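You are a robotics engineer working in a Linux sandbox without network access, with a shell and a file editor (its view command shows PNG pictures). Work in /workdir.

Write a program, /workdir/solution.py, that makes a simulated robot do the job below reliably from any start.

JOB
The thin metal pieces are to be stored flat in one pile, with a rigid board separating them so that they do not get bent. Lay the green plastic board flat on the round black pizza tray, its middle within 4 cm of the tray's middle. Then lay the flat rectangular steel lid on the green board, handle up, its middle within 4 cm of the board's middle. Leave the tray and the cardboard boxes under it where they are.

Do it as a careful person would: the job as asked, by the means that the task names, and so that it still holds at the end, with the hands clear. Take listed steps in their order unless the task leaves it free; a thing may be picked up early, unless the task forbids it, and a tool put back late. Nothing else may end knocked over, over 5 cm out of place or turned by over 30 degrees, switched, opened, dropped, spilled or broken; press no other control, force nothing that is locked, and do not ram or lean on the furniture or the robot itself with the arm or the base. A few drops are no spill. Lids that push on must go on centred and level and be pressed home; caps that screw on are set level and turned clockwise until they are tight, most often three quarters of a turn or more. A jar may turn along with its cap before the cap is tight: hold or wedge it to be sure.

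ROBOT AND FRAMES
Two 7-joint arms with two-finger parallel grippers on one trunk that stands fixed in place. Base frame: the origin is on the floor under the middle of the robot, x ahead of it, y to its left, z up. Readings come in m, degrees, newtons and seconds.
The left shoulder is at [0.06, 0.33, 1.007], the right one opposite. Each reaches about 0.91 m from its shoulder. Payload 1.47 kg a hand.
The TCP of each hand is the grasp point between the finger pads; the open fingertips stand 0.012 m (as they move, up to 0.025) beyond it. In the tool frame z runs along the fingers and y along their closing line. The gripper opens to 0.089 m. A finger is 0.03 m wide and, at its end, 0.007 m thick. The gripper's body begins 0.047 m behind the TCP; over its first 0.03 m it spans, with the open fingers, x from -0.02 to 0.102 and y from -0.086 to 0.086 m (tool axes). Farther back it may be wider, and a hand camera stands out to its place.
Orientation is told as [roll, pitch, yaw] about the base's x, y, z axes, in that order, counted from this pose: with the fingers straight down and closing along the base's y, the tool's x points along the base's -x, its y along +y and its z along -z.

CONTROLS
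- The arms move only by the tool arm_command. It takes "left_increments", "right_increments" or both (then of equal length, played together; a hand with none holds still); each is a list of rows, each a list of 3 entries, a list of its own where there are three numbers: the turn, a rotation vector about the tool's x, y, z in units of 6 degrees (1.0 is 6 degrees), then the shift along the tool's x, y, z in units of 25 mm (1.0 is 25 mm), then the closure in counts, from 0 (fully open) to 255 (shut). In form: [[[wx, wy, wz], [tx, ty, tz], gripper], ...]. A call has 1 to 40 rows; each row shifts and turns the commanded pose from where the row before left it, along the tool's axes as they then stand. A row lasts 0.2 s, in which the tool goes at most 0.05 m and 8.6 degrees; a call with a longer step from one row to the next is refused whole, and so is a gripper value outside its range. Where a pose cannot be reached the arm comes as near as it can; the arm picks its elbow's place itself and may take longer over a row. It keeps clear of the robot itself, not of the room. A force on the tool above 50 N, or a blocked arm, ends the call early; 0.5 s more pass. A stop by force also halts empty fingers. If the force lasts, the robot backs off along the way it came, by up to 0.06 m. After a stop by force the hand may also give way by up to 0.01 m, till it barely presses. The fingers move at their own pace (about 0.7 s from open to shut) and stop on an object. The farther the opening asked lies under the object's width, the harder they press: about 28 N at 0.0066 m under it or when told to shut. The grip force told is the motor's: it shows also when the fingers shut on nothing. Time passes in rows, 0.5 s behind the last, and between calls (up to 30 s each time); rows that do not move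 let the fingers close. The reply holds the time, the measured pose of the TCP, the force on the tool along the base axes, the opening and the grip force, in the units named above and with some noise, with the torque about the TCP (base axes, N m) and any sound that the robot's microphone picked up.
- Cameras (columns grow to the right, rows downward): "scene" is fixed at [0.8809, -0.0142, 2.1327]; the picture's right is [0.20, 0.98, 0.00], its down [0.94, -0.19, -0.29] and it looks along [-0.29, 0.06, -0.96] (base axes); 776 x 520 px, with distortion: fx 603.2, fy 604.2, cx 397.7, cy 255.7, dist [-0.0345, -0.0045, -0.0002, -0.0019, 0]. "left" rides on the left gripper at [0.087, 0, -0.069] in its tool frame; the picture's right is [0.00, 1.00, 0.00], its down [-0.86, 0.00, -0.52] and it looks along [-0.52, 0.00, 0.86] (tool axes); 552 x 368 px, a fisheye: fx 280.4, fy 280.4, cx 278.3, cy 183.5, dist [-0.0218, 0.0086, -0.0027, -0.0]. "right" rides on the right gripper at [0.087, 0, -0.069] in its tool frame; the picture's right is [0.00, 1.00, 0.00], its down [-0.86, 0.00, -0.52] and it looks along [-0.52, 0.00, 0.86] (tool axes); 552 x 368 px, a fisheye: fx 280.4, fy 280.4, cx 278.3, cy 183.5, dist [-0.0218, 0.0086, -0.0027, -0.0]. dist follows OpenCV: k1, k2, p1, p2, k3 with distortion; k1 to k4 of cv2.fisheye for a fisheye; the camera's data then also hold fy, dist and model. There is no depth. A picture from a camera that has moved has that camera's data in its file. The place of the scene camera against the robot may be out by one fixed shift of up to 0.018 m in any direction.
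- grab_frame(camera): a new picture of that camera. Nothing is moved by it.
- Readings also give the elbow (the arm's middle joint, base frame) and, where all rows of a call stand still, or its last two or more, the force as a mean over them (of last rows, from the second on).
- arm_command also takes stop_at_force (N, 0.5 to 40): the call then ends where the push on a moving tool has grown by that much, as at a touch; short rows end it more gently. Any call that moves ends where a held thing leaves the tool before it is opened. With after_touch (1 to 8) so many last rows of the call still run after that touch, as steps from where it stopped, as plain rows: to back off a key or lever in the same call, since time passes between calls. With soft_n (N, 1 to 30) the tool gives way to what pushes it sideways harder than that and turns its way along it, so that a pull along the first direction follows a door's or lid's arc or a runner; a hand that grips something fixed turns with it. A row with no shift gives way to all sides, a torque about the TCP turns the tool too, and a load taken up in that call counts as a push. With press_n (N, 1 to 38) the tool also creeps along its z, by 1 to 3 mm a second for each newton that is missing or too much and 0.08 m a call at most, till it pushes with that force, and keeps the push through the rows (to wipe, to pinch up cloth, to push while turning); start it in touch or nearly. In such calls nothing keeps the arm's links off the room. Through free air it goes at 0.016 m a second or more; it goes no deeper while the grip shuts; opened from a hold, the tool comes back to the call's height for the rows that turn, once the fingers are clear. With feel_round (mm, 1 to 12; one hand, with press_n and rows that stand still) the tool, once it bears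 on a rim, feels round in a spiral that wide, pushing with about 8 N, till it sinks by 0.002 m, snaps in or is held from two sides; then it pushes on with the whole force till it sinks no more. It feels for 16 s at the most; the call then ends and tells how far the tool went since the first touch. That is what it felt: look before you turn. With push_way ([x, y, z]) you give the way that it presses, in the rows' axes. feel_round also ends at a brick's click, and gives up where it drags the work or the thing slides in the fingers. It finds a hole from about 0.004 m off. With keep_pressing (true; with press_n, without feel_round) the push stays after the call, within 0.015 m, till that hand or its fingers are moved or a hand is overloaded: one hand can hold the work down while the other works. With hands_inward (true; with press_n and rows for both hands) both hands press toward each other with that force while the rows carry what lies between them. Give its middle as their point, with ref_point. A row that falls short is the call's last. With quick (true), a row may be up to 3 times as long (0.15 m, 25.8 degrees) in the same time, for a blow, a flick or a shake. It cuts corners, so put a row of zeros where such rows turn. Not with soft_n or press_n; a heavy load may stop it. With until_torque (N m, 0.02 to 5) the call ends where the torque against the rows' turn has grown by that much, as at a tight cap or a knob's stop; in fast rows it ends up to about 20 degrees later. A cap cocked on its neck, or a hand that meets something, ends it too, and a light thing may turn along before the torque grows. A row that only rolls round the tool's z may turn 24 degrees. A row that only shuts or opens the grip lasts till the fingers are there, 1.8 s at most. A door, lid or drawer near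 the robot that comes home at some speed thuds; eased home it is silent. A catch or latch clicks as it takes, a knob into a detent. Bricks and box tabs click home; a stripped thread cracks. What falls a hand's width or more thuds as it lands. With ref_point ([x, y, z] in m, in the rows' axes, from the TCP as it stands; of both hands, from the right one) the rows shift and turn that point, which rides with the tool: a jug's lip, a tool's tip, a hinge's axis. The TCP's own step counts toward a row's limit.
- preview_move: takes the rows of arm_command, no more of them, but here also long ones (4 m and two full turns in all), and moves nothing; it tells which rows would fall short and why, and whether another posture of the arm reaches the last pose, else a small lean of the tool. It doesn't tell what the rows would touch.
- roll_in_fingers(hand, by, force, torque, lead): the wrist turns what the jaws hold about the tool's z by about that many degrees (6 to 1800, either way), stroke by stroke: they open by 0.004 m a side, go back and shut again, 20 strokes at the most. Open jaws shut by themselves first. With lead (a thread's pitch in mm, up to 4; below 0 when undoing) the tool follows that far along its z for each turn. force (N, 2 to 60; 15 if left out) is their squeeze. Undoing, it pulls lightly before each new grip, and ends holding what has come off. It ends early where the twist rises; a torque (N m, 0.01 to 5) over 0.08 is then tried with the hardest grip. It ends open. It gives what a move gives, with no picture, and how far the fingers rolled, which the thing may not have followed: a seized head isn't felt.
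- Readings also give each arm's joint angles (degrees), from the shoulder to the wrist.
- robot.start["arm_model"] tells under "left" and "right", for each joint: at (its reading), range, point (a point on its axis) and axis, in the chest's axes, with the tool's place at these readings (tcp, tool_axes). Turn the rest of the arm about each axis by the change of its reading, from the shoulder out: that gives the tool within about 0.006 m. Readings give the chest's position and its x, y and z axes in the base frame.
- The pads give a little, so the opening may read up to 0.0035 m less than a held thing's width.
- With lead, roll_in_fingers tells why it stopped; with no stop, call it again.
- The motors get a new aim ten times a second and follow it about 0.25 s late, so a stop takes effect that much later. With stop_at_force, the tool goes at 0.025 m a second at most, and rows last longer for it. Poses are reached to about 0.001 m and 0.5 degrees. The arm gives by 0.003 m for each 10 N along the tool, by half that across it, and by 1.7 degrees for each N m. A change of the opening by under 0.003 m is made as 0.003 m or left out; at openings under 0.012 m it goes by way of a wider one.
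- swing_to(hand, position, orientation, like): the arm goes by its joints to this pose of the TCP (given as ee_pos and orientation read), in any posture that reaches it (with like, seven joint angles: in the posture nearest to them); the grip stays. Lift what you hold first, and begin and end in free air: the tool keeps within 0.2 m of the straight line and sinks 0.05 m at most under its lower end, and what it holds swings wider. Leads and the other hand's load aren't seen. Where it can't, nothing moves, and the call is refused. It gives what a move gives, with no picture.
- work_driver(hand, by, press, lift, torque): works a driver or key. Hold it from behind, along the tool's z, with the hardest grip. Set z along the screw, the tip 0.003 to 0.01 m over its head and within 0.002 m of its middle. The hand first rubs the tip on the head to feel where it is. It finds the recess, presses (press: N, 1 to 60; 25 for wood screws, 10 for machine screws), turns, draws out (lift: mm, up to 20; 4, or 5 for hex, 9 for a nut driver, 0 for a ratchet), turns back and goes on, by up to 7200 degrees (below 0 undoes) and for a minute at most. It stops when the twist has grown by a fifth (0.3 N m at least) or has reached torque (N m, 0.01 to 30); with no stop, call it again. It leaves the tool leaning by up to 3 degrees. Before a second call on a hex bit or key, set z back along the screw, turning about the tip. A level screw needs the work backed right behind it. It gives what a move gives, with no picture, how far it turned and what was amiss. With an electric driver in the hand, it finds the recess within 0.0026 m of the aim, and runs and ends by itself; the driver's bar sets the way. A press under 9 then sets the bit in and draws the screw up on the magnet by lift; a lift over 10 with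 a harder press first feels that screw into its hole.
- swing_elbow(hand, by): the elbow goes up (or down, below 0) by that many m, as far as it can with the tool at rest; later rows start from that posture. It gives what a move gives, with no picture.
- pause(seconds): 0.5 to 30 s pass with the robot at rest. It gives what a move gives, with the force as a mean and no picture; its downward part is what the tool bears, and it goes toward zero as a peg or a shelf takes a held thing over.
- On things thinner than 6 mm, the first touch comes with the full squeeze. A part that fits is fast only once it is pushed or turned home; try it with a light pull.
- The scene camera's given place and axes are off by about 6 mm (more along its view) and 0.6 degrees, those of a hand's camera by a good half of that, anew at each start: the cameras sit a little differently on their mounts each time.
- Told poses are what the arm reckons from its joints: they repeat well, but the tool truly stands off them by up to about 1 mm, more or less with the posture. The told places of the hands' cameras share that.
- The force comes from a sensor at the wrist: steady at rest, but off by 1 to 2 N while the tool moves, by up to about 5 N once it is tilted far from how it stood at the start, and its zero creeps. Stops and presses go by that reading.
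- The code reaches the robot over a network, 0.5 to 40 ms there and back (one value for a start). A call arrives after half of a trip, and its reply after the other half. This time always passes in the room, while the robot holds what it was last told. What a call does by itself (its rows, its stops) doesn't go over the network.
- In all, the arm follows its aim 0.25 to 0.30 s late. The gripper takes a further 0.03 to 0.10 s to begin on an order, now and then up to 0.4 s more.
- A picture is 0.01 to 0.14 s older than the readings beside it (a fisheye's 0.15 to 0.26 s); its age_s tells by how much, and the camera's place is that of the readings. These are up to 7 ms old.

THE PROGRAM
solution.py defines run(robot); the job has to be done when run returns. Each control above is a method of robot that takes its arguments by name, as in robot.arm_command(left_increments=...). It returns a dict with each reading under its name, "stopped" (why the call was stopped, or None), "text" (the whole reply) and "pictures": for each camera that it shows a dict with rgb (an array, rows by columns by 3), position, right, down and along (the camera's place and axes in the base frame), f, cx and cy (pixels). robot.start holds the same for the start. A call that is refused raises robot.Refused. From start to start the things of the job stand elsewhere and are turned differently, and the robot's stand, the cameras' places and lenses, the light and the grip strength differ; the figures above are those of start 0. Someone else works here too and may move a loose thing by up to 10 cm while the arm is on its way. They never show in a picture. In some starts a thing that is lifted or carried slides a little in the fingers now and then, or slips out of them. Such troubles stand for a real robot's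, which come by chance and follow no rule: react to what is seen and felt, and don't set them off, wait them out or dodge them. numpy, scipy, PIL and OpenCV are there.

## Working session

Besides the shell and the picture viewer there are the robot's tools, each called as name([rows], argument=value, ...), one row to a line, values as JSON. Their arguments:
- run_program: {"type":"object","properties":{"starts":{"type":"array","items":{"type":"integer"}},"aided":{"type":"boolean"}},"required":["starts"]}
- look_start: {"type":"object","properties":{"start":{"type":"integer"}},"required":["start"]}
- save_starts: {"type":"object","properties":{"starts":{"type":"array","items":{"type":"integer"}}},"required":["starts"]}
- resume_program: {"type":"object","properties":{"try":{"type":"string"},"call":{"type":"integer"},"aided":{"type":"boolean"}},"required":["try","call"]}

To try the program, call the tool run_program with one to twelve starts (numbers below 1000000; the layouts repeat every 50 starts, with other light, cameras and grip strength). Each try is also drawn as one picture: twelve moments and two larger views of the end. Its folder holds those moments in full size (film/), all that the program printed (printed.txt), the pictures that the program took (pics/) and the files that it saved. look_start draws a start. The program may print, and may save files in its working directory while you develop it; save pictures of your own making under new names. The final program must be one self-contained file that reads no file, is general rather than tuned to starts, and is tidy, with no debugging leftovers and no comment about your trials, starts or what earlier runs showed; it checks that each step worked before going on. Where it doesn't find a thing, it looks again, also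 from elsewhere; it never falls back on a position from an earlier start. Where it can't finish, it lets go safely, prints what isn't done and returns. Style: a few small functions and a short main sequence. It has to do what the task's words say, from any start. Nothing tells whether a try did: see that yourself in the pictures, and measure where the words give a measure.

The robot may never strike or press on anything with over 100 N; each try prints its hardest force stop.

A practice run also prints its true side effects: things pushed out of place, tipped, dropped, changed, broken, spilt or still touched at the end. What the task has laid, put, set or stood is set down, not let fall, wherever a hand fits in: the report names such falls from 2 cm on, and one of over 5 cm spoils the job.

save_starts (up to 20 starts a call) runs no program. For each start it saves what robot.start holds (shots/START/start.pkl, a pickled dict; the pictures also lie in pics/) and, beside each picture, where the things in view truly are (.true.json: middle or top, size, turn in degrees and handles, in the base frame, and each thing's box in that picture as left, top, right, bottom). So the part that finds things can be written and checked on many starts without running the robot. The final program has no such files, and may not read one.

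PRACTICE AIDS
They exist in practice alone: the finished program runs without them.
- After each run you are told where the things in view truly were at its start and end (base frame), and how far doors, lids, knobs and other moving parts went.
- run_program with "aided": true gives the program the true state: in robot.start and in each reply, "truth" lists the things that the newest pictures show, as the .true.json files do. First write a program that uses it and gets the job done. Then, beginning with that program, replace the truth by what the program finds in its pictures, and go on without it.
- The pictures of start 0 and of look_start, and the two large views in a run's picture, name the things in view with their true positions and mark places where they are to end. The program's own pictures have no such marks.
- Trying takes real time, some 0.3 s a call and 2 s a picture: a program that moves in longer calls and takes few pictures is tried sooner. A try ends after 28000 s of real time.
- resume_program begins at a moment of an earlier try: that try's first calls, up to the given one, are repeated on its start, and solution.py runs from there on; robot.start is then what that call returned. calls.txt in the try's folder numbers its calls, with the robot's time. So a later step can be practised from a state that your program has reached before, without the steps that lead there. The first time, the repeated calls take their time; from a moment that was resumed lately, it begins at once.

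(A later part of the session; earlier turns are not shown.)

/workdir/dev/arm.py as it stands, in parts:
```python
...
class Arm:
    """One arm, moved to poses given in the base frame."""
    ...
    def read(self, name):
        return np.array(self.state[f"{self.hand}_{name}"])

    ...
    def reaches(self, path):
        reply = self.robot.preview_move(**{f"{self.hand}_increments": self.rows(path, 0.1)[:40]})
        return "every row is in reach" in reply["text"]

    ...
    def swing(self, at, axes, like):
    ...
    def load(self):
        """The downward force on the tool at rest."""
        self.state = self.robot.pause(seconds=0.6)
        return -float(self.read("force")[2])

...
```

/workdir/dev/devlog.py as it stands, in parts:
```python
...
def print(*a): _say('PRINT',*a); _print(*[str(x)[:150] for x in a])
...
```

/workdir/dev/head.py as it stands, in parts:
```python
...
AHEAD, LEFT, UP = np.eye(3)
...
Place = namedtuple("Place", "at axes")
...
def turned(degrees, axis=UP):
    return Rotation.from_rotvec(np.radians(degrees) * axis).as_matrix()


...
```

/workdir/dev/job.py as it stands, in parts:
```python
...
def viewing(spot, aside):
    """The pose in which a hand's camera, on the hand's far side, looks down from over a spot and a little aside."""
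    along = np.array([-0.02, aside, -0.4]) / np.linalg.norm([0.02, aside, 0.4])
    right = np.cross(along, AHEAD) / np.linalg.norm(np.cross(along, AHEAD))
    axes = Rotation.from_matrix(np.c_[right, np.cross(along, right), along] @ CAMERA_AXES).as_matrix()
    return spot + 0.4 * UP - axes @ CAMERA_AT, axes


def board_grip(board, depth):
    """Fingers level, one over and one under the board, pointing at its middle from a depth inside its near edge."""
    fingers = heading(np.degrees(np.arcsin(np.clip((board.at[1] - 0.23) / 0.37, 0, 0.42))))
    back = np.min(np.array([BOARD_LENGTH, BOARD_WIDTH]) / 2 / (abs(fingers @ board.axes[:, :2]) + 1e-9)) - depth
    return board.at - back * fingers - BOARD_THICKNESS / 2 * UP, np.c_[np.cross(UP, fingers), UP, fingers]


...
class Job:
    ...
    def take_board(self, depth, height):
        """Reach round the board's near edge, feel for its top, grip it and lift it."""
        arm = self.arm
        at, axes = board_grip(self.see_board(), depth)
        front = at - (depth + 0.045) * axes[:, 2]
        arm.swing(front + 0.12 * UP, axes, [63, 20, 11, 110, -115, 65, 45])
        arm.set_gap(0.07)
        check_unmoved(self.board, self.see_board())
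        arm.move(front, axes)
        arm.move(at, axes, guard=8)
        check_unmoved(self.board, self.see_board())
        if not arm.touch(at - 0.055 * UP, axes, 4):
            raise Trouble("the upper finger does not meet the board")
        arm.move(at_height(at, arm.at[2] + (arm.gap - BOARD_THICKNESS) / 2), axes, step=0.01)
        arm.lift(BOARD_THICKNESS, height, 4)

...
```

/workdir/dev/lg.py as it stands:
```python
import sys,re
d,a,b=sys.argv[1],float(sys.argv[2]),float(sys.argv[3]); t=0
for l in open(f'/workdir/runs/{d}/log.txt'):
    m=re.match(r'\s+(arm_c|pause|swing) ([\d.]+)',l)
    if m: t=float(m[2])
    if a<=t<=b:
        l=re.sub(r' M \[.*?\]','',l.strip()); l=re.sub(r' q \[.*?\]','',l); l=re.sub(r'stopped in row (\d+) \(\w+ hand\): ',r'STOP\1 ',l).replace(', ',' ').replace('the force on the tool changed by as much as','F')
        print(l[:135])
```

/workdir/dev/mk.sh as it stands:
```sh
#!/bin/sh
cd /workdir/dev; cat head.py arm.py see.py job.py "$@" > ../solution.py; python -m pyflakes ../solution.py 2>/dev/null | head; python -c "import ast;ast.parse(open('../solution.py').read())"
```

```bash
cd /workdir; python dev/lg.py 015_start60 10 75 | cut -c1-330 | head -70
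```

```text
arm_c 10.0 r [0.4136 0.2904 1.1039] F [-3.2 -0.7 2.0] gap 0.0701 0.0
see#7 left board 0.99 [0.581 0.344 0.993] yaw -89 tilt 0 err [1 -3 -5] -0.1 true [0.58 0.347 0.989] tilt 0
arm_c 11.8 r [0.414 0.29 0.9842] F [-3.3 -0.7 2.1] gap 0.0701 0.1
arm_c 14.7 r [0.4716 0.3082 0.9839] F [-3.5 -0.7 2.0] gap 0.0701 0.0
see#8 left board 0.95 [0.581 0.344 0.993] yaw -89 tilt 0 err [1 -3 -5] 0.1 true [0.58 0.347 0.989] tilt 0
arm_c 18.5 r [0.472 0.3086 0.9624] F [-3.5 -0.8 3.3] gap 0.0701 0.8 STOP15 F was asked; the commanded
arm_c 19.6 r [0.471 0.3086 0.9885] F [-3.2 -0.7 1.5] gap 0.0701 0.1
pause 20.7 r [0.471 0.3087 0.9888] F [-3.3 -0.6 2.0] gap 0.0701 0.1
arm_c 22.1 r [0.4709 0.3085 0.9892] F [-3.6 -0.9 3.2] gap 0.018 28.3
arm_c 23.4 r [0.4708 0.308 0.9982] F [-2.3 -0.3 -5.5] gap 0.018 27.8
pause 24.5 r [0.4706 0.308 0.9996] F [-3.1 -0.6 -6.6] gap 0.018 28.2
arm_c 25.4 r [0.4708 0.2984 0.9987] F [-2.8 -0.2 -6.2] gap 0.018 27.6
pause 28.9 r [0.4707 0.2983 0.9982] F [-3.2 -0.6 -6.8] gap 0.018 27.9
see#9 left board 0.97 [0.579 0.334 0.997] yaw -89 tilt 0 err [-1 -3 -6] 0.2 true [0.58 0.337 0.994] tilt 2
arm_c 30.0 r [0.4701 0.3077 0.9982] F [-3.0 -0.6 -7.0] gap 0.018 27.7
pause 33.5 r [0.4704 0.3077 0.999] F [-3.1 -0.7 -6.7] gap 0.018 28.2
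see#10 left board 0.97 [0.579 0.343 1.0] yaw -89 tilt 0 err [-1 -4 -5] 0.4 true [0.58 0.347 0.996] tilt 2
pause 37.3 r [0.4704 0.3078 0.999] F [-3.1 -0.6 -6.7] gap 0.018 28.0
see#11 left board 0.96 [0.579 0.343 1.0] yaw -89 tilt 0 err [-1 -4 -5] 0.3 true [0.58 0.347 0.996] tilt 2
arm_c 39.6 r [0.4439 0.3089 1.0001] F [-3.0 -0.4 -6.8] gap 0.018 27.8
arm_c 42.0 r [0.4442 0.3087 0.9885] F [-2.9 -0.2 -1.4] gap 0.018 27.3 STOP10 F was asked; the commanded
pause 43.1 r [0.4443 0.3087 0.9886] F [-3.1 -0.4 -2.1] gap 0.018 28.0
arm_c 45.3 r [0.4444 0.3089 0.987] F [-3.0 -0.6 2.0] gap 0.0316 0.0
pause 46.4 r [0.4444 0.309 0.9869] F [-3.1 -0.6 2.1] gap 0.0316 0.0
arm_c 48.0 r [0.3876 0.2897 0.988] F [-3.0 -0.5 1.6] gap 0.0316 0.2
see#12 left board 0.95 [0.554 0.344 0.993] yaw -89 tilt 0 err [0 -3 -5] -0.2 true [0.554 0.347 0.989] tilt 0
see#13 left board 0.97 [0.554 0.344 0.993] yaw -89 tilt 0 err [0 -3 -5] -0.2 true [0.554 0.347 0.989] tilt 0
REFUSED swing_to it found no way there; nothing moved
PRINT carry_board: the right arm cannot swing to [0.387 0.29  1.104]: it found no way there; nothing moved
pause 49.5 r [0.388 0.2897 0.988] F [-3.3 -0.6 2.0] gap 0.0316 0.1
arm_c 50.2 r [0.388 0.2897 0.9881] F [-3.2 -0.5 2.1] gap 0.0316 0.0
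see#14 left board 0.95 [0.554 0.344 0.993] yaw -89 tilt 0 err [0 -3 -5] -0.2 true [0.554 0.347 0.989] tilt 0
swing 51.4 r [0.3877 0.2893 1.1036] F [-3.5 -0.7 1.7] gap 0.0316 0.0
arm_c 52.5 r [0.3867 0.2894 1.1035] F [-3.3 -0.5 1.9] gap 0.0696 0.1
see#15 left board 0.96 [0.554 0.344 0.993] yaw -89 tilt 0 err [0 -3 -5] -0.3 true [0.554 0.347 0.989] tilt 0
arm_c 54.1 r [0.3872 0.2897 1.029] F [-3.2 -0.6 2.2] gap 0.0696 0.0
PRINT carry_board: the right hand did not get to [0.387 0.29  0.984]: out of reach
pause 55.2 r [0.3872 0.2897 1.0292] F [-3.1 -0.6 2.2] gap 0.0696 0.1
arm_c 55.9 r [0.3872 0.2897 1.0291] F [-3.1 -0.5 2.2] gap 0.0696 0.1
see#16 left board 0.96 [0.554 0.344 0.993] yaw -89 tilt 0 err [0 -3 -5] -0.2 true [0.554 0.347 0.989] tilt 0
swing 57.0 r [0.3874 0.2896 1.1032] F [-2.7 -0.7 2.1] gap 0.0696 0.1
arm_c 57.8 r [0.3872 0.2899 1.1045] F [-3.2 -0.6 1.9] gap 0.0696 0.0
see#17 left board 0.95 [0.555 0.344 0.993] yaw -89 tilt 0 err [1 -3 -5] -0.4 true [0.554 0.347 0.989] tilt 0
arm_c 59.3 r [0.3866 0.2896 1.0303] F [-3.3 -0.5 1.9] gap 0.0696 0.1
PRINT carry_board: the right hand did not get to [0.387 0.29  0.984]: out of reach
pause 60.4 r [0.3867 0.2896 1.0306] F [-3.2 -0.6 1.9] gap 0.0696 0.0
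arm_c 61.1 r [0.3867 0.2896 1.0305] F [-3.2 -0.6 1.9] gap 0.0696 0.1
see#18 left board 0.96 [0.554 0.344 0.993] yaw -89 tilt 0 err [0 -3 -5] -0.3 true [0.554 0.347 0.989] tilt 0
swing 62.2 r [0.3871 0.289 1.1036] F [-3.1 -0.8 2.1] gap 0.0696 0.1
arm_c 63.0 r [0.3871 0.2891 1.1035] F [-3.3 -0.5 1.7] gap 0.0696 0.0
see#19 left board 0.96 [0.554 0.344 0.993] yaw -89 tilt 0 err [0 -3 -5] -0.3 true [0.554 0.347 0.989] tilt 0
arm_c 64.5 r [0.3873 0.2904 1.0291] F [-3.2 -0.4 2.0] gap 0.0696 0.0
PRINT carry_board: the right hand did not get to [0.387 0.29  0.984]: out of reach
pause 65.6 r [0.3873 0.2904 1.0294] F [-3.2 -0.5 2.0] gap 0.0696 0.0
arm_c 66.4 r [0.3873 0.2904 1.0293] F [-3.2 -0.4 2.0] gap 0.0696 0.0
see#20 left board 0.97 [0.554 0.344 0.993] yaw -89 tilt 0 err [0 -3 -5] -0.3 true [0.554 0.347 0.989] tilt 0
swing 67.5 r [0.3868 0.2895 1.1032] F [-3.4 -0.5 2.1] gap 0.0696 0.0
arm_c 68.2 r [0.3868 0.2895 1.1035] F [-3.4 -0.6 1.7] gap 0.0696 0.0
see#21 left board 0.97 [0.554 0.344 0.993] yaw -89 tilt 0 err [0 -3 -5] -0.3 true [0.554 0.347 0.989] tilt 0
arm_c 69.8 r [0.3874 0.2893 1.0292] F [-3.3 -0.6 1.8] gap 0.0696 0.1
PRINT carry_board: the right hand did not get to [0.387 0.29  0.984]: out of reach
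pause 70.9 r [0.3873 0.2894 1.0293] F [-3.2 -0.6 1.8] gap 0.0696 0.0
arm_c 71.6 r [0.3873 0.2894 1.0293] F [-3.2 -0.6 1.8] gap 0.0696 0.1
see#22 left board 0.98 [0.554 0.344 0.993] yaw -89 tilt 0 err [0 -3 -5] -0.3 true [0.554 0.347 0.989] tilt 0
swing 72.7 r [0.3873 0.2892 1.104] F [-3.8 -1.0 2.3] gap 0.0696 0.0
arm_c 73.5 r [0.3871 0.2894 1.1037] F [-3.6 -0.6 1.9] gap 0.0696 0.0
see#23 left board 0.97 [0.555 0.344 0.993] yaw -89 tilt 0 err [1 -3 -5] -0.3 true [0.554 0.347 0.989] tilt 0
arm_c 75.0 r [0.3865 0.2897 1.0307] F [-3.4 -0.7 1.9] gap 0.0696 0.1
PRINT carry_board: the right hand did not get to [0.387 0.29  0.984]: out of reach
```

```bash
cd /workdir; grep -E "arm_c (10.0|11.8|14.7|48.0|52.5|54.1)|swing 51.4" runs/015_start60/log.txt | cut -c1-220; ls runs/015_start60; grep -n -i -E "short|reach|clear" runs/015_start60/calls.txt | head; head -30 runs/015_start60/calls.txt | cut -c1-200; grep -E "swing|arm_c" runs/013_start54/log.txt | head -8 | cut -c1-200
```

```text
   arm_c 10.0 r [0.4136, 0.2904, 1.1039] F [-3.2, -0.7, 2.0] M [-0.07, 0.31, -0.08] gap 0.0701 0.0 q [64, 25, 12, 96, -112, 64, 34]  
   arm_c 11.8 r [0.414, 0.29, 0.9842] F [-3.3, -0.7, 2.1] M [-0.08, 0.32, -0.07] gap 0.0701 0.1 q [65, 35, 13, 99, -119, 71, 46]  
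   arm_c 14.7 r [0.4716, 0.3082, 0.9839] F [-3.5, -0.7, 2.0] M [-0.08, 0.32, -0.1] gap 0.0701 0.0 q [61, 42, 11, 88, -121, 66, 44]  
   arm_c 48.0 r [0.3876, 0.2897, 0.988] F [-3.0, -0.5, 1.6] M [-0.06, 0.26, -0.1] gap 0.0316 0.2 q [66, 34, 14, 101, -116, 73, 46]  
   swing 51.4 r [0.3877, 0.2893, 1.1036] F [-3.5, -0.7, 1.7] M [-0.07, 0.27, -0.11] gap 0.0316 0.0 q [65, 24, 15, 98, -111, 68, 33]  
   arm_c 52.5 r [0.3867, 0.2894, 1.1035] F [-3.3, -0.5, 1.9] M [-0.07, 0.3, -0.12] gap 0.0696 0.1 q [65, 24, 15, 98, -111, 68, 34]  
   arm_c 54.1 r [0.3872, 0.2897, 1.029] F [-3.2, -0.6, 2.2] M [-0.1, 0.34, -0.1] gap 0.0696 0.0 q [66, 30, 14, 100, -115, 72, 42]  
calls.txt
film
film.png
log.pkl
log.txt
pics
printed.txt
solution.py
1 0.0 s grab_frame
2 0.2 s grab_frame
3 4.3 s swing_to
4 4.3 s grab_frame
5 4.4 s grab_frame
6 4.5 s grab_frame
7 4.6 s grab_frame
8 4.8 s grab_frame
9 9.1 s swing_to
10 10.0 s arm_command
11 10.0 s grab_frame
12 11.8 s arm_command
13 14.7 s arm_command
14 14.7 s grab_frame
15 18.5 s arm_command
16 19.6 s arm_command
17 20.7 s pause
18 22.1 s arm_command
19 23.4 s arm_command
20 24.5 s pause
21 25.4 s arm_command
22 28.9 s pause
23 28.9 s grab_frame
24 30.0 s arm_command
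25 33.5 s pause
26 33.6 s grab_frame
27 37.3 s pause
28 37.3 s grab_frame
29 39.6 s arm_command
30 42.0 s arm_command
   swing 4.5 l [0.4785, 0.2052, 1.3126] F [0.1, -0.4, 0.3] M [0.06, 0.03, 0.03] gap 0.0888 q [-1, -20, 12, 90, 7, 80, 14]  
   swing 9.2 r [0.4117, 0.2646, 1.0989] F [1.9, 0.3, 1.1] M [-0.01, 0.15, 0.01] gap 0.0888 q [75, 25, 2, 97, -103, 70, 33]  
   arm_c 10.2 r [0.4118, 0.2644, 1.0989] F [1.8, 0.2, 1.0] M [-0.01, 0.13, 0.03] gap 0.07 q [75, 25, 2, 97, -103, 70, 33]  
   arm_c 11.9 r [0.4114, 0.266, 0.9797] F [1.9, 0.5, 1.5] M [-0.02, 0.2, -0.01] gap 0.07 q [76, 36, 2, 98, -107, 74, 46]  
   arm_c 15.0 r [0.4706, 0.2742, 0.9791] F [1.9, 0.2, 1.0] M [0.0, 0.13, 0.02] gap 0.07 q [71, 40, 0, 91, -110, 68, 44]  
   arm_c 17.7 r [0.4712, 0.2741, 0.9633] F [1.3, -0.2, 2.7] M [0.02, 0.1, 0.03] gap 0.0703 q [71, 42, 0, 91, -111, 69, 46] stopped in row 11 (right hand): the force on the tool changed by as much as w
   arm_c 18.9 r [0.4698, 0.2754, 0.9891] F [2.1, 0.3, 0.9] M [-0.01, 0.12, 0.02] gap 0.07 q [71, 39, 0, 90, -109, 68, 43]  
   arm_c 21.3 r [0.4696, 0.2756, 0.9899] F [1.6, -0.2, 3.4] M [-0.05, 0.06, 0.01] gap 0.0179 q [71, 39, 0, 90, -109, 68, 43]  
```

```bash
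cd /workdir; python - <<'E'
import json,glob,os
rows=[]
for d in sorted(glob.glob('shots/*'),key=lambda s:int(os.path.basename(s))):
    f=glob.glob(d+'/**/*scene*.true.json',recursive=True)
    if not f: continue
    t=json.load(open(f[0]))
    T=t if isinstance(t,list) else t.get('things',t)
    o={x['name']:x for x in T}
    try: print(os.path.basename(d),o['pizza tray']['centre'],o['prep board']['centre'],o['prep board']['yaw'],o['pan lid']['centre'],o['pan lid']['yaw'])
    except Exception as e: print(d,list(o),e)
E
```

```text
0 [0.72, -0.01, 0.969] [0.681, 0.347, 0.989] 91.0 [0.658, -0.373, 0.898] 25.0
1 [0.72, -0.01, 0.969] [0.68, 0.347, 0.989] 91.0 [0.727, -0.386, 0.898] 9.0
2 [0.72, -0.06, 0.969] [0.681, 0.297, 0.989] 91.0 [0.638, -0.4, 0.898] 1.0
3 [0.72, -0.11, 0.969] [0.681, 0.247, 0.989] 91.0 [0.658, -0.378, 0.898] 89.0
4 [0.62, -0.06, 0.969] [0.581, 0.297, 0.989] 91.0 [0.613, -0.417, 0.898] 11.0
5 [0.67, -0.01, 0.969] [0.631, 0.347, 0.989] 91.0 [0.572, -0.378, 0.898] -9.0
6 [0.67, -0.11, 0.969] [0.63, 0.247, 0.989] 91.0 [0.585, -0.486, 0.898] -165.0
7 [0.67, -0.06, 0.969] [0.63, 0.297, 0.989] 91.0 [0.669, -0.422, 0.898] -6.0
8 [0.67, -0.01, 0.969] [0.63, 0.347, 0.989] 91.0 [0.573, -0.375, 0.898] 16.0
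9 [0.67, -0.01, 0.969] [0.631, 0.347, 0.989] 91.0 [0.61, -0.4, 0.898] 14.0
10 [0.62, -0.01, 0.969] [0.581, 0.347, 0.989] 91.0 [0.558, -0.303, 0.898] -90.0
11 [0.67, -0.01, 0.969] [0.631, 0.347, 0.989] 91.0 [0.616, -0.383, 0.898] -8.0
12 [0.67, -0.06, 0.969] [0.63, 0.297, 0.989] 91.0 [0.556, -0.419, 0.898] 175.0
13 [0.67, -0.01, 0.969] [0.631, 0.347, 0.989] 91.0 [0.597, -0.372, 0.898] 157.0
14 [0.67, -0.06, 0.969] [0.631, 0.297, 0.989] 91.0 [0.623, -0.446, 0.898] 33.0
15 [0.67, -0.11, 0.969] [0.631, 0.247, 0.989] 91.0 [0.584, -0.479, 0.898] -159.0
16 [0.67, -0.11, 0.969] [0.63, 0.247, 0.989] 91.0 [0.596, -0.478, 0.898] 157.0
17 [0.72, -0.01, 0.969] [0.681, 0.347, 0.989] 91.0 [0.659, -0.388, 0.898] -69.0
18 [0.67, -0.06, 0.969] [0.631, 0.297, 0.989] 91.0 [0.596, -0.453, 0.898] 85.0
19 [0.72, -0.06, 0.969] [0.681, 0.297, 0.989] 91.0 [0.66, -0.456, 0.898] 107.0
20 [0.67, -0.06, 0.969] [0.631, 0.297, 0.989] 91.0 [0.616, -0.423, 0.898] 81.0
21 [0.67, -0.06, 0.969] [0.631, 0.297, 0.989] 91.0 [0.603, -0.456, 0.898] 147.0
22 [0.72, -0.06, 0.969] [0.68, 0.297, 0.989] 91.0 [0.639, -0.427, 0.898] -177.0
23 [0.62, -0.06, 0.969] [0.581, 0.297, 0.989] 91.0 [0.579, -0.441, 0.898] -1.0
24 [0.67, -0.06, 0.969] [0.63, 0.297, 0.989] 91.0 [0.611, -0.417, 0.898] 51.0
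25 [0.62, -0.01, 0.969] [0.58, 0.347, 0.989] 91.0 [0.557, -0.386, 0.898] 61.0
26 [0.67, -0.06, 0.969] [0.631, 0.297, 0.989] 91.0 [0.68, -0.408, 0.898] 8.0
27 [0.67, -0.11, 0.969] [0.631, 0.247, 0.989] 91.0 [0.586, -0.498, 0.898] -6.0
28 [0.72, -0.11, 0.969] [0.681, 0.247, 0.989] 91.0 [0.664, -0.528, 0.898] -94.0
29 [0.67, -0.01, 0.969] [0.631, 0.347, 0.989] 91.0 [0.603, -0.35, 0.898] 91.0
```

```bash
cd /workdir; for s in 013_start54 013_start60; do grep -E "swing|arm_c|see.*board" runs/$s/log.txt | sed -n 14,36p | sed -E 's/ M \[[^]]*\]//' | cut -c1-170; echo; done; grep -n "OVERHANG =" runs/013_start54/solution.py; grep -n -A8 "def let_go" runs/013_start54/solution.py
```

```text
   arm_c 23.4 r [0.4697, 0.2759, 1.0142] F [1.9, 0.3, -7.2] gap 0.0179 q [70, 36, 0, 91, -108, 67, 41]  
      see#9 left board 0.79 [0.579, 0.295, 1.009] yaw -89 tilt 0 err [-2, -2, -10] 0.4 true [0.581, 0.297, 1.01] tilt 2
   arm_c 31.3 r [0.4352, -0.0797, 1.0141] F [1.9, 0.3, -6.8] gap 0.0179 q [63, -20, -10, 162, -129, 66, 59]  
      see#10 left board 0.71 [0.545, -0.066, 1.009] yaw 90 tilt 0 err [-1, -5, -11] 0.6 true [0.546, -0.061, 1.011] tilt 1
   arm_c 33.0 r [0.4352, -0.0777, 1.0145] F [1.6, 0.2, -7.6] gap 0.0179 q [63, -20, -10, 162, -130, 65, 59]  
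   arm_c 37.2 r [0.436, -0.0778, 0.9868] F [2.2, 0.0, -1.8] gap 0.0179 q [63, -14, -9, 162, -132, 71, 66] stopped in row 18 (right hand): the force on the tool changed by
   arm_c 40.8 r [0.436, -0.0778, 0.985] F [1.8, 0.1, 1.0] gap 0.0319 q [63, -14, -9, 162, -131, 69, 65]  
   arm_c 45.7 r [0.3771, -0.0865, 1.1361] F [1.9, 0.1, 0.7] gap 0.0319 q [66, -48, -5, 162, -109, 59, 28]  
      see#11 left board 0.73 [0.548, -0.063, 0.985] yaw -90 tilt 0 err [1, -5, -10] 0.2 true [0.547, -0.058, 0.986] tilt 0
      see#12 left board 0.73 [0.548, -0.063, 0.985] yaw -90 tilt 0 err [1, -5, -10] 0.2 true [0.547, -0.058, 0.986] tilt 0
   swing 48.9 r [0.3784, -0.0628, 1.1356] F [-0.1, -0.2, -0.2] gap 0.0319 q [40, -11, 0, 101, 0, 90, 40]  
   arm_c 50.0 r [0.3784, -0.0629, 1.1357] F [-0.2, -0.2, 0.1] gap 0.0888 q [40, -11, 0, 101, 0, 90, 40]  
      see#13 left board 0.74 [0.548, -0.063, 0.985] yaw -90 tilt 0 err [1, -5, -10] 0.1 true [0.547, -0.058, 0.986] tilt 0
   arm_c 51.9 r [0.3774, -0.0628, 0.9965] F [0.0, 0.3, 0.4] gap 0.0888 q [38, -11, 2, 124, 0, 67, 40]  
   arm_c 56.7 r [0.4802, -0.0628, 0.9962] F [-2.4, -0.1, -0.1] gap 0.0888 q [34, 4, -2, 107, 0, 69, 32]  
   arm_c 57.4 r [0.4606, -0.0638, 0.9955] F [0.1, -0.2, -0.1] gap 0.0888 q [35, 1, -1, 111, 0, 68, 33]  
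   arm_c 61.1 r [0.4512, -0.0628, 1.1355] F [0.0, -0.1, -0.5] gap 0.0888 q [34, 0, 0, 89, 0, 90, 34]  
      see#14 left board 0.87 [0.621, -0.063, 0.984] yaw -90 tilt 0 err [1, -5, -11] 0.1 true [0.62, -0.058, 0.986] tilt 0
      see#15 left board 0.86 [0.62, -0.063, 0.984] yaw -90 tilt 0 err [0, -5, -11] 0.0 true [0.62, -0.058, 0.986] tilt 0
   arm_c 62.2 r [0.451, -0.0628, 1.1356] F [-0.2, 0.1, -0.4] gap 0.0888 q [34, 0, 0, 89, 0, 91, 34]  
   swing 64.0 r [0.4435, -0.4333, 1.1849] F [0.2, -0.1, 0.0] gap 0.0888 q [-19, -33, 0, 120, 10, 68, -22]  
   swing 66.2 r [0.4504, -0.4177, 1.1455] F [0.1, 0.0, 0.1] gap 0.0888 q [-35, -30, 12, 122, 20, 71, 52]  
   arm_c 67.4 r [0.4512, -0.417, 1.1456] F [0.1, 0.1, -0.1] gap 0.0448 q [-35, -30, 12, 122, 20, 71, 52]  

   arm_c 23.6 r [0.4712, 0.3092, 1.0134] F [-3.0, 0.1, -6.2] gap 0.018 q [61, 38, 11, 88, -119, 63, 41]  
      see#9 left board 0.80 [0.579, 0.345, 1.013] yaw -88 tilt 0 err [-1, -3, -5] 0.6 true [0.58, 0.348, 1.009] tilt 2
   arm_c 31.6 r [0.4366, -0.0451, 1.0103] F [-3.3, -0.5, -6.9] gap 0.018 q [49, -17, 2, 159, -138, 58, 66]  
      see#10 left board 0.73 [0.549, -0.015, 1.013] yaw 90 tilt 0 err [2, -5, -4] 0.5 true [0.547, -0.01, 1.008] tilt 1
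   arm_c 33.3 r [0.4343, -0.0441, 1.0121] F [-2.9, -0.7, -6.7] gap 0.018 q [49, -18, 2, 159, -139, 58, 66]  
   arm_c 37.3 r [0.4352, -0.0439, 0.986] F [-2.7, -0.7, -0.9] gap 0.018 q [49, -12, 4, 160, -140, 65, 71] stopped in row 17 (right hand): the force on the tool changed by
   arm_c 40.5 r [0.4342, -0.0441, 0.9842] F [-3.1, -0.8, 2.2] gap 0.0316 q [49, -12, 4, 160, -140, 63, 70]  
   arm_c 45.4 r [0.3768, -0.0618, 1.1353] F [-3.3, -0.7, 1.9] gap 0.0316 q [49, -46, 4, 160, -118, 40, 38]  
      see#11 left board 0.75 [0.548, -0.013, 0.989] yaw -90 tilt 0 err [2, -6, -6] 0.2 true [0.546, -0.007, 0.986] tilt 0
      see#12 left board 0.75 [0.548, -0.013, 0.99] yaw -90 tilt 0 err [2, -6, -5] 0.1 true [0.546, -0.007, 0.986] tilt 0
   swing 48.7 r [0.3782, -0.013, 1.1354] F [0.2, 0.0, -0.3] gap 0.0316 q [40, -4, 5, 94, 0, 90, 44]  
   arm_c 49.9 r [0.3783, -0.0131, 1.1351] F [0.2, 0.0, -0.1] gap 0.0883 q [40, -4, 5, 94, 0, 90, 44]  
      see#13 left board 0.73 [0.548, -0.013, 0.989] yaw -90 tilt 0 err [2, -6, -6] 0.1 true [0.546, -0.007, 0.986] tilt 0
   arm_c 51.8 r [0.3785, -0.0125, 0.9956] F [0.0, -0.1, 0.2] gap 0.0883 q [39, -5, 6, 117, 0, 67, 44]  
   arm_c 56.5 r [0.4807, -0.0126, 0.9957] F [-2.8, 0.0, 0.0] gap 0.0883 q [34, 10, 3, 100, 0, 70, 37]  
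   arm_c 57.4 r [0.4617, -0.0128, 0.9948] F [0.5, 0.7, -0.2] gap 0.0883 q [35, 7, 3, 104, 0, 69, 39]  
   arm_c 61.0 r [0.4509, -0.0123, 1.1348] F [0.4, 0.1, -0.6] gap 0.0883 q [35, 7, 4, 81, -1, 92, 40]  
      see#14 left board 0.92 [0.622, -0.012, 0.989] yaw -90 tilt 0 err [2, -5, -6] 0.5 true [0.62, -0.007, 0.986] tilt 0
      see#15 left board 0.94 [0.622, -0.012, 0.989] yaw -90 tilt 0 err [2, -5, -6] 0.5 true [0.62, -0.007, 0.986] tilt 0
   arm_c 62.0 r [0.4509, -0.0124, 1.1352] F [0.3, 0.1, -0.4] gap 0.0883 q [35, 7, 4, 81, -1, 92, 40]  
   swing 64.5 r [0.446, -0.3819, 1.1899] F [-1.0, 0.0, 0.1] gap 0.0883 q [-9, -35, -1, 122, 4, 67, -10]  
   swing 66.0 r [0.4521, -0.3025, 1.1455] F [-0.4, 0.3, 0.8] gap 0.0883 q [9, -15, -15, 105, 18, 92, -6]  
   arm_c 67.9 r [0.4518, -0.3037, 1.1455] F [-0.4, 0.3, 0.7] gap 0.0449 q [9, -15, -15, 105, 18, 92, -6]  

436:    def let_go(self):
437-        """Set down what is still held, open the fingers and draw the hand back and up."""
438-        arm, clear = self.arm, self.pile_top + 0.14
439-        if arm.holds():
440-            arm.set_down(0.2, 5)
441-        if arm.at[2] < clear - 0.02:
442-            back = arm.at - 0.06 * arm.axes[:, 2]
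443-            near = np.array([min(back[0], self.tray.at[0] - 0.17), back[1], clear])
444-            arm.play(arm.rows([(back, arm.axes), (near, arm.axes)], 0.015))
```

```bash
cd /workdir/dev; cat > e7.py <<'E'

def run(robot):
    arm=Arm(robot,'right'); left=Arm(robot,'left')
    for tx,ty in ((.62,-.01),(.62,-.06),(.62,-.11)):
        board=Place(np.array([tx-.039,ty+.357,.998]),turned(91))
        left.swing(*viewing(np.array([tx-.1,.8*board.at[1]+.2*ty,.99]), -0.07), [-10, -25, 0, 95, 15, 80, 0])
        at,axes=board_grip(board,.015); f=axes[:,2]
        front=at-.06*f
        arm.swing(front+.12*UP,axes,[63, 20, 11, 110, -115, 65, 45])
        def pv(name,path):
            t=robot.preview_move(right_increments=arm.rows(path,.04)[:40])['text']; print(ty,name,len(arm.rows(path,.04)),t[:260].replace('\n',' '))
        deep=at-.028*AHEAD+.015*f
        goal=deep+np.array([tx-.09,ty,0])-np.array([board.at[0]-.028,board.at[1],0])
        base=[(front,axes),(at,axes),(deep+.03*UP,axes),(goal+.03*UP,axes),(goal,axes)]
        for r in (.065,.08,.095,.11):
            pv(f'retreat {r} {(goal-r*f).round(3)}',base+[(goal-r*f,axes),(goal-r*f+.15*UP,axes)])
        for so in (.07,.085,.1):
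            pv(f'front {so} {(at-so*f).round(3)}',[(at-so*f+.12*UP,axes),(at-so*f,axes)])
E
./mk.sh e7.py
```

```text
(no output)
```

run_program(starts=[50])

```text
start 50: the program ran to its end; ended at 12 s after 27 calls; force stops 0; side effects: none; picture: runs/016_start50/film.png
truly, at the start (base frame, m): prep board middle [0.681, 0.347, 0.989], turned 91.0 degrees; pizza tray middle [0.72, -0.01, 0.969], turned 90.0 degrees; pan lid middle [0.658, -0.373, 0.898], turned 25.0 degrees; pizza box middle [0.72, -0.01, 0.94], turned 90.0 degrees; pizza box middle [0.72, -0.01, 0.9], turned 90.0 degrees
truly, at the end (base frame, m): prep board middle [0.681, 0.347, 0.989], turned 91.0 degrees; pizza tray middle [0.72, -0.01, 0.969], turned 90.0 degrees; pan lid middle [0.658, -0.373, 0.898], turned 25.0 degrees; small steel pan middle [0.688, 0.35, 0.93], turned 90.0 degrees; pizza box middle [0.72, -0.01, 0.94], turned 90.0 degrees; pizza box middle [0.72, -0.01, 0.9], turned 90.0 degrees
-0.01 retreat 0.065 [ 0.373 -0.062  0.989] 23 every row is in reach
-0.01 retreat 0.08 [ 0.358 -0.067  0.989] 24 every row is in reach
-0.01 retreat 0.095 [ 0.344 -0.072  0.989] 24 every row is in reach
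-0.01 retreat 0.11 [ 0.33  -0.077  0.989] 24 every row is in reach
-0.01 front 0.07 [0.405 0.288 0.989] 5 every row is in reach
-0.01 front 0.085 [0.39  0.283 0.989] 5 every row is in reach
-0.01 front 0.1 [0.376 0.279 0.989] 6 right hand would fall short: row 5, 6 (row 5: the arm would meet the other arm; short by 0.024 m and 0.0 degrees; no clear posture reaches the last pose from here; it does with the tool turned by [-5.0, 14.0, 0.0] degrees about the base axes)
-0.06 retreat 0.065 [ 0.371 -0.089  0.989] 23 every row is in reach
-0.06 retreat 0.08 [ 0.356 -0.092  0.989] 23 every row is in reach
-0.06 retreat 0.095 [ 0.341 -0.095  0.989] 24 every row is in reach
-0.06 retreat 0.11 [ 0.327 -0.097  0.989] 24 every row is in reach
-0.06 front 0.07 [0.402 0.264 0.989] 5 every row is in reach
-0.06 front 0.085 [0.388 0.261 0.989] 5 right hand would fall short: row 4, 5 (row 4: the arm would meet the other arm; short by 0.026 m and 0.0 degrees; no clear posture reaches the last pose from here; it does with the tool turned by [-3.0, 15.0, 0.0] degrees about the base axes)
-0.06 front 0.1 [0.373 0.259 0.989] 5 right hand would fall short: row 2, 3, 4, 5 (row 2: the arm would meet the other arm; short by 0.006 m and 0.0 degrees; no clear posture reaches the last pose from here; it does with the tool turned by [-2.0, 10.0, 11.0] degrees about the base axes)
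-0.11 retreat 0.065 [ 0.37  -0.117  0.989] 22 every row is in reach
-0.11 retreat 0.08 [ 0.355 -0.118  0.989] 23 every row is in reach
-0.11 retreat 0.095 [ 0.34  -0.119  0.989] 23 every row is in reach
-0.11 retreat 0.11 [ 0.325 -0.119  0.989] 23 every row is in reach
-0.11 front 0.07 [0.401 0.239 0.989] 5 every row is in reach
-0.11 front 0.085 [0.386 0.238 0.989] 5 right hand would fall short: row 3, 4, 5 (row 3: the arm would meet the other arm; short by 0.01 m and 0.0 degrees; no clear posture reaches the last pose from here; it does with the tool turned by [-1.0, 15.0, 0.0] degrees about the base axes)
-0.11 front 0.1 [0.371 0.237 0.989] 5 right hand would fall short: row 1, 2, 3, 4, 5 (row 1: the arm would meet the other arm; short by 0.007 m and 0.0 degrees; no clear posture reaches the last pose from here; it does with the tool turned by [0.0, 11.0, 11.0] degrees about the base axes)
```

```bash
cd /workdir/dev; cat > e7.py <<'E'

def run(robot):
    arm=Arm(robot,'right'); left=Arm(robot,'left')
    for tx,ty in ((.62,-.01),(.62,-.06),(.62,-.11)):
        board=Place(np.array([tx-.039-.028,ty+.357,.998]),turned(91))
        left.swing(*viewing(np.array([tx-.1,.8*board.at[1]+.2*ty,.99]), -0.07), [-10, -25, 0, 95, 15, 80, 0])
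        at,axes=board_grip(board,.03); f=axes[:,2]
        for dy in (.04,.07,.1):
            front=at-.075*f-dy*LEFT
            try: arm.swing(front+.12*UP,axes,[63, 20, 11, 110, -115, 65, 45])
            except Trouble as e: print(e); continue
            out=[]
            for back in (0,.01,.02,.03):
                b=back*AHEAD
                out.append(arm.reaches([(front-b+.12*UP,axes),(front-b,axes),(at-b,axes)]))
            print(ty,dy,front.round(3),out,arm.read('joint angles').round())
E
./mk.sh e7.py
```

```text
(no output)
```

run_program(starts=[50], aided=true)

```text
start 50: the program ran to its end; ended at 18 s after 48 calls; force stops 0; side effects: none; picture: runs/017_start50/film.png
truly, at the start (base frame, m): prep board middle [0.681, 0.347, 0.989], turned 91.0 degrees; pizza tray middle [0.72, -0.01, 0.969], turned 90.0 degrees; pan lid middle [0.658, -0.373, 0.898], turned 25.0 degrees; pizza box middle [0.72, -0.01, 0.94], turned 90.0 degrees; pizza box middle [0.72, -0.01, 0.9], turned 90.0 degrees
truly, at the end (base frame, m): prep board middle [0.681, 0.347, 0.989], turned 91.0 degrees; pizza tray middle [0.72, -0.01, 0.969], turned 90.0 degrees; pan lid middle [0.658, -0.373, 0.898], turned 25.0 degrees; pizza box middle [0.72, -0.01, 0.94], turned 90.0 degrees; small steel pan middle [0.688, 0.35, 0.93], turned 90.0 degrees; pizza box middle [0.72, -0.01, 0.9], turned 90.0 degrees
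-0.01 0.04 [0.386 0.251 0.989] [True, True, True, False] [  64.   16.   13.  107. -111.   66.   36.]
-0.01 0.07 [0.386 0.221 0.989] [True, True, True, True] [  63.   11.   13.  114. -111.   65.   38.]
-0.01 0.1 [0.386 0.191 0.989] [True, True, True, True] [  62.    5.   12.  120. -112.   64.   40.]
-0.06 0.04 [0.384 0.226 0.989] [True, False, False, False] [  66.   16.   15.  107. -105.   75.   35.]
-0.06 0.07 [0.384 0.196 0.989] [True, True, True, True] [  64.   11.   14.  114. -105.   73.   36.]
-0.06 0.1 [0.384 0.166 0.989] [True, True, True, True] [  63.    6.   14.  120. -105.   72.   38.]
-0.11 0.04 [0.383 0.199 0.989] [False, False, False, False] [ 76.  16.   5. 107. -98.  80.  34.]
-0.11 0.07 [0.383 0.169 0.989] [True, True, True, False] [ 75.  11.   5. 114. -98.  80.  35.]
-0.11 0.1 [0.383 0.139 0.989] [True, True, True, True] [ 66.   6.  14. 120. -99.  80.  36.]
```

```bash
cd /workdir/dev; python - <<'E'
s=open('job.py').read()
s=s.replace("""        front = at - (depth + 0.045) * axes[:, 2]
""","""        front = (at - (depth + 0.045) * axes[:, 2]) * [1, 0.6, 1]  # toward the robot's middle the arm has room
""")
open('job.py','w').write(s)
E
./mk.sh devlog.py
```

```text
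(no output)
```

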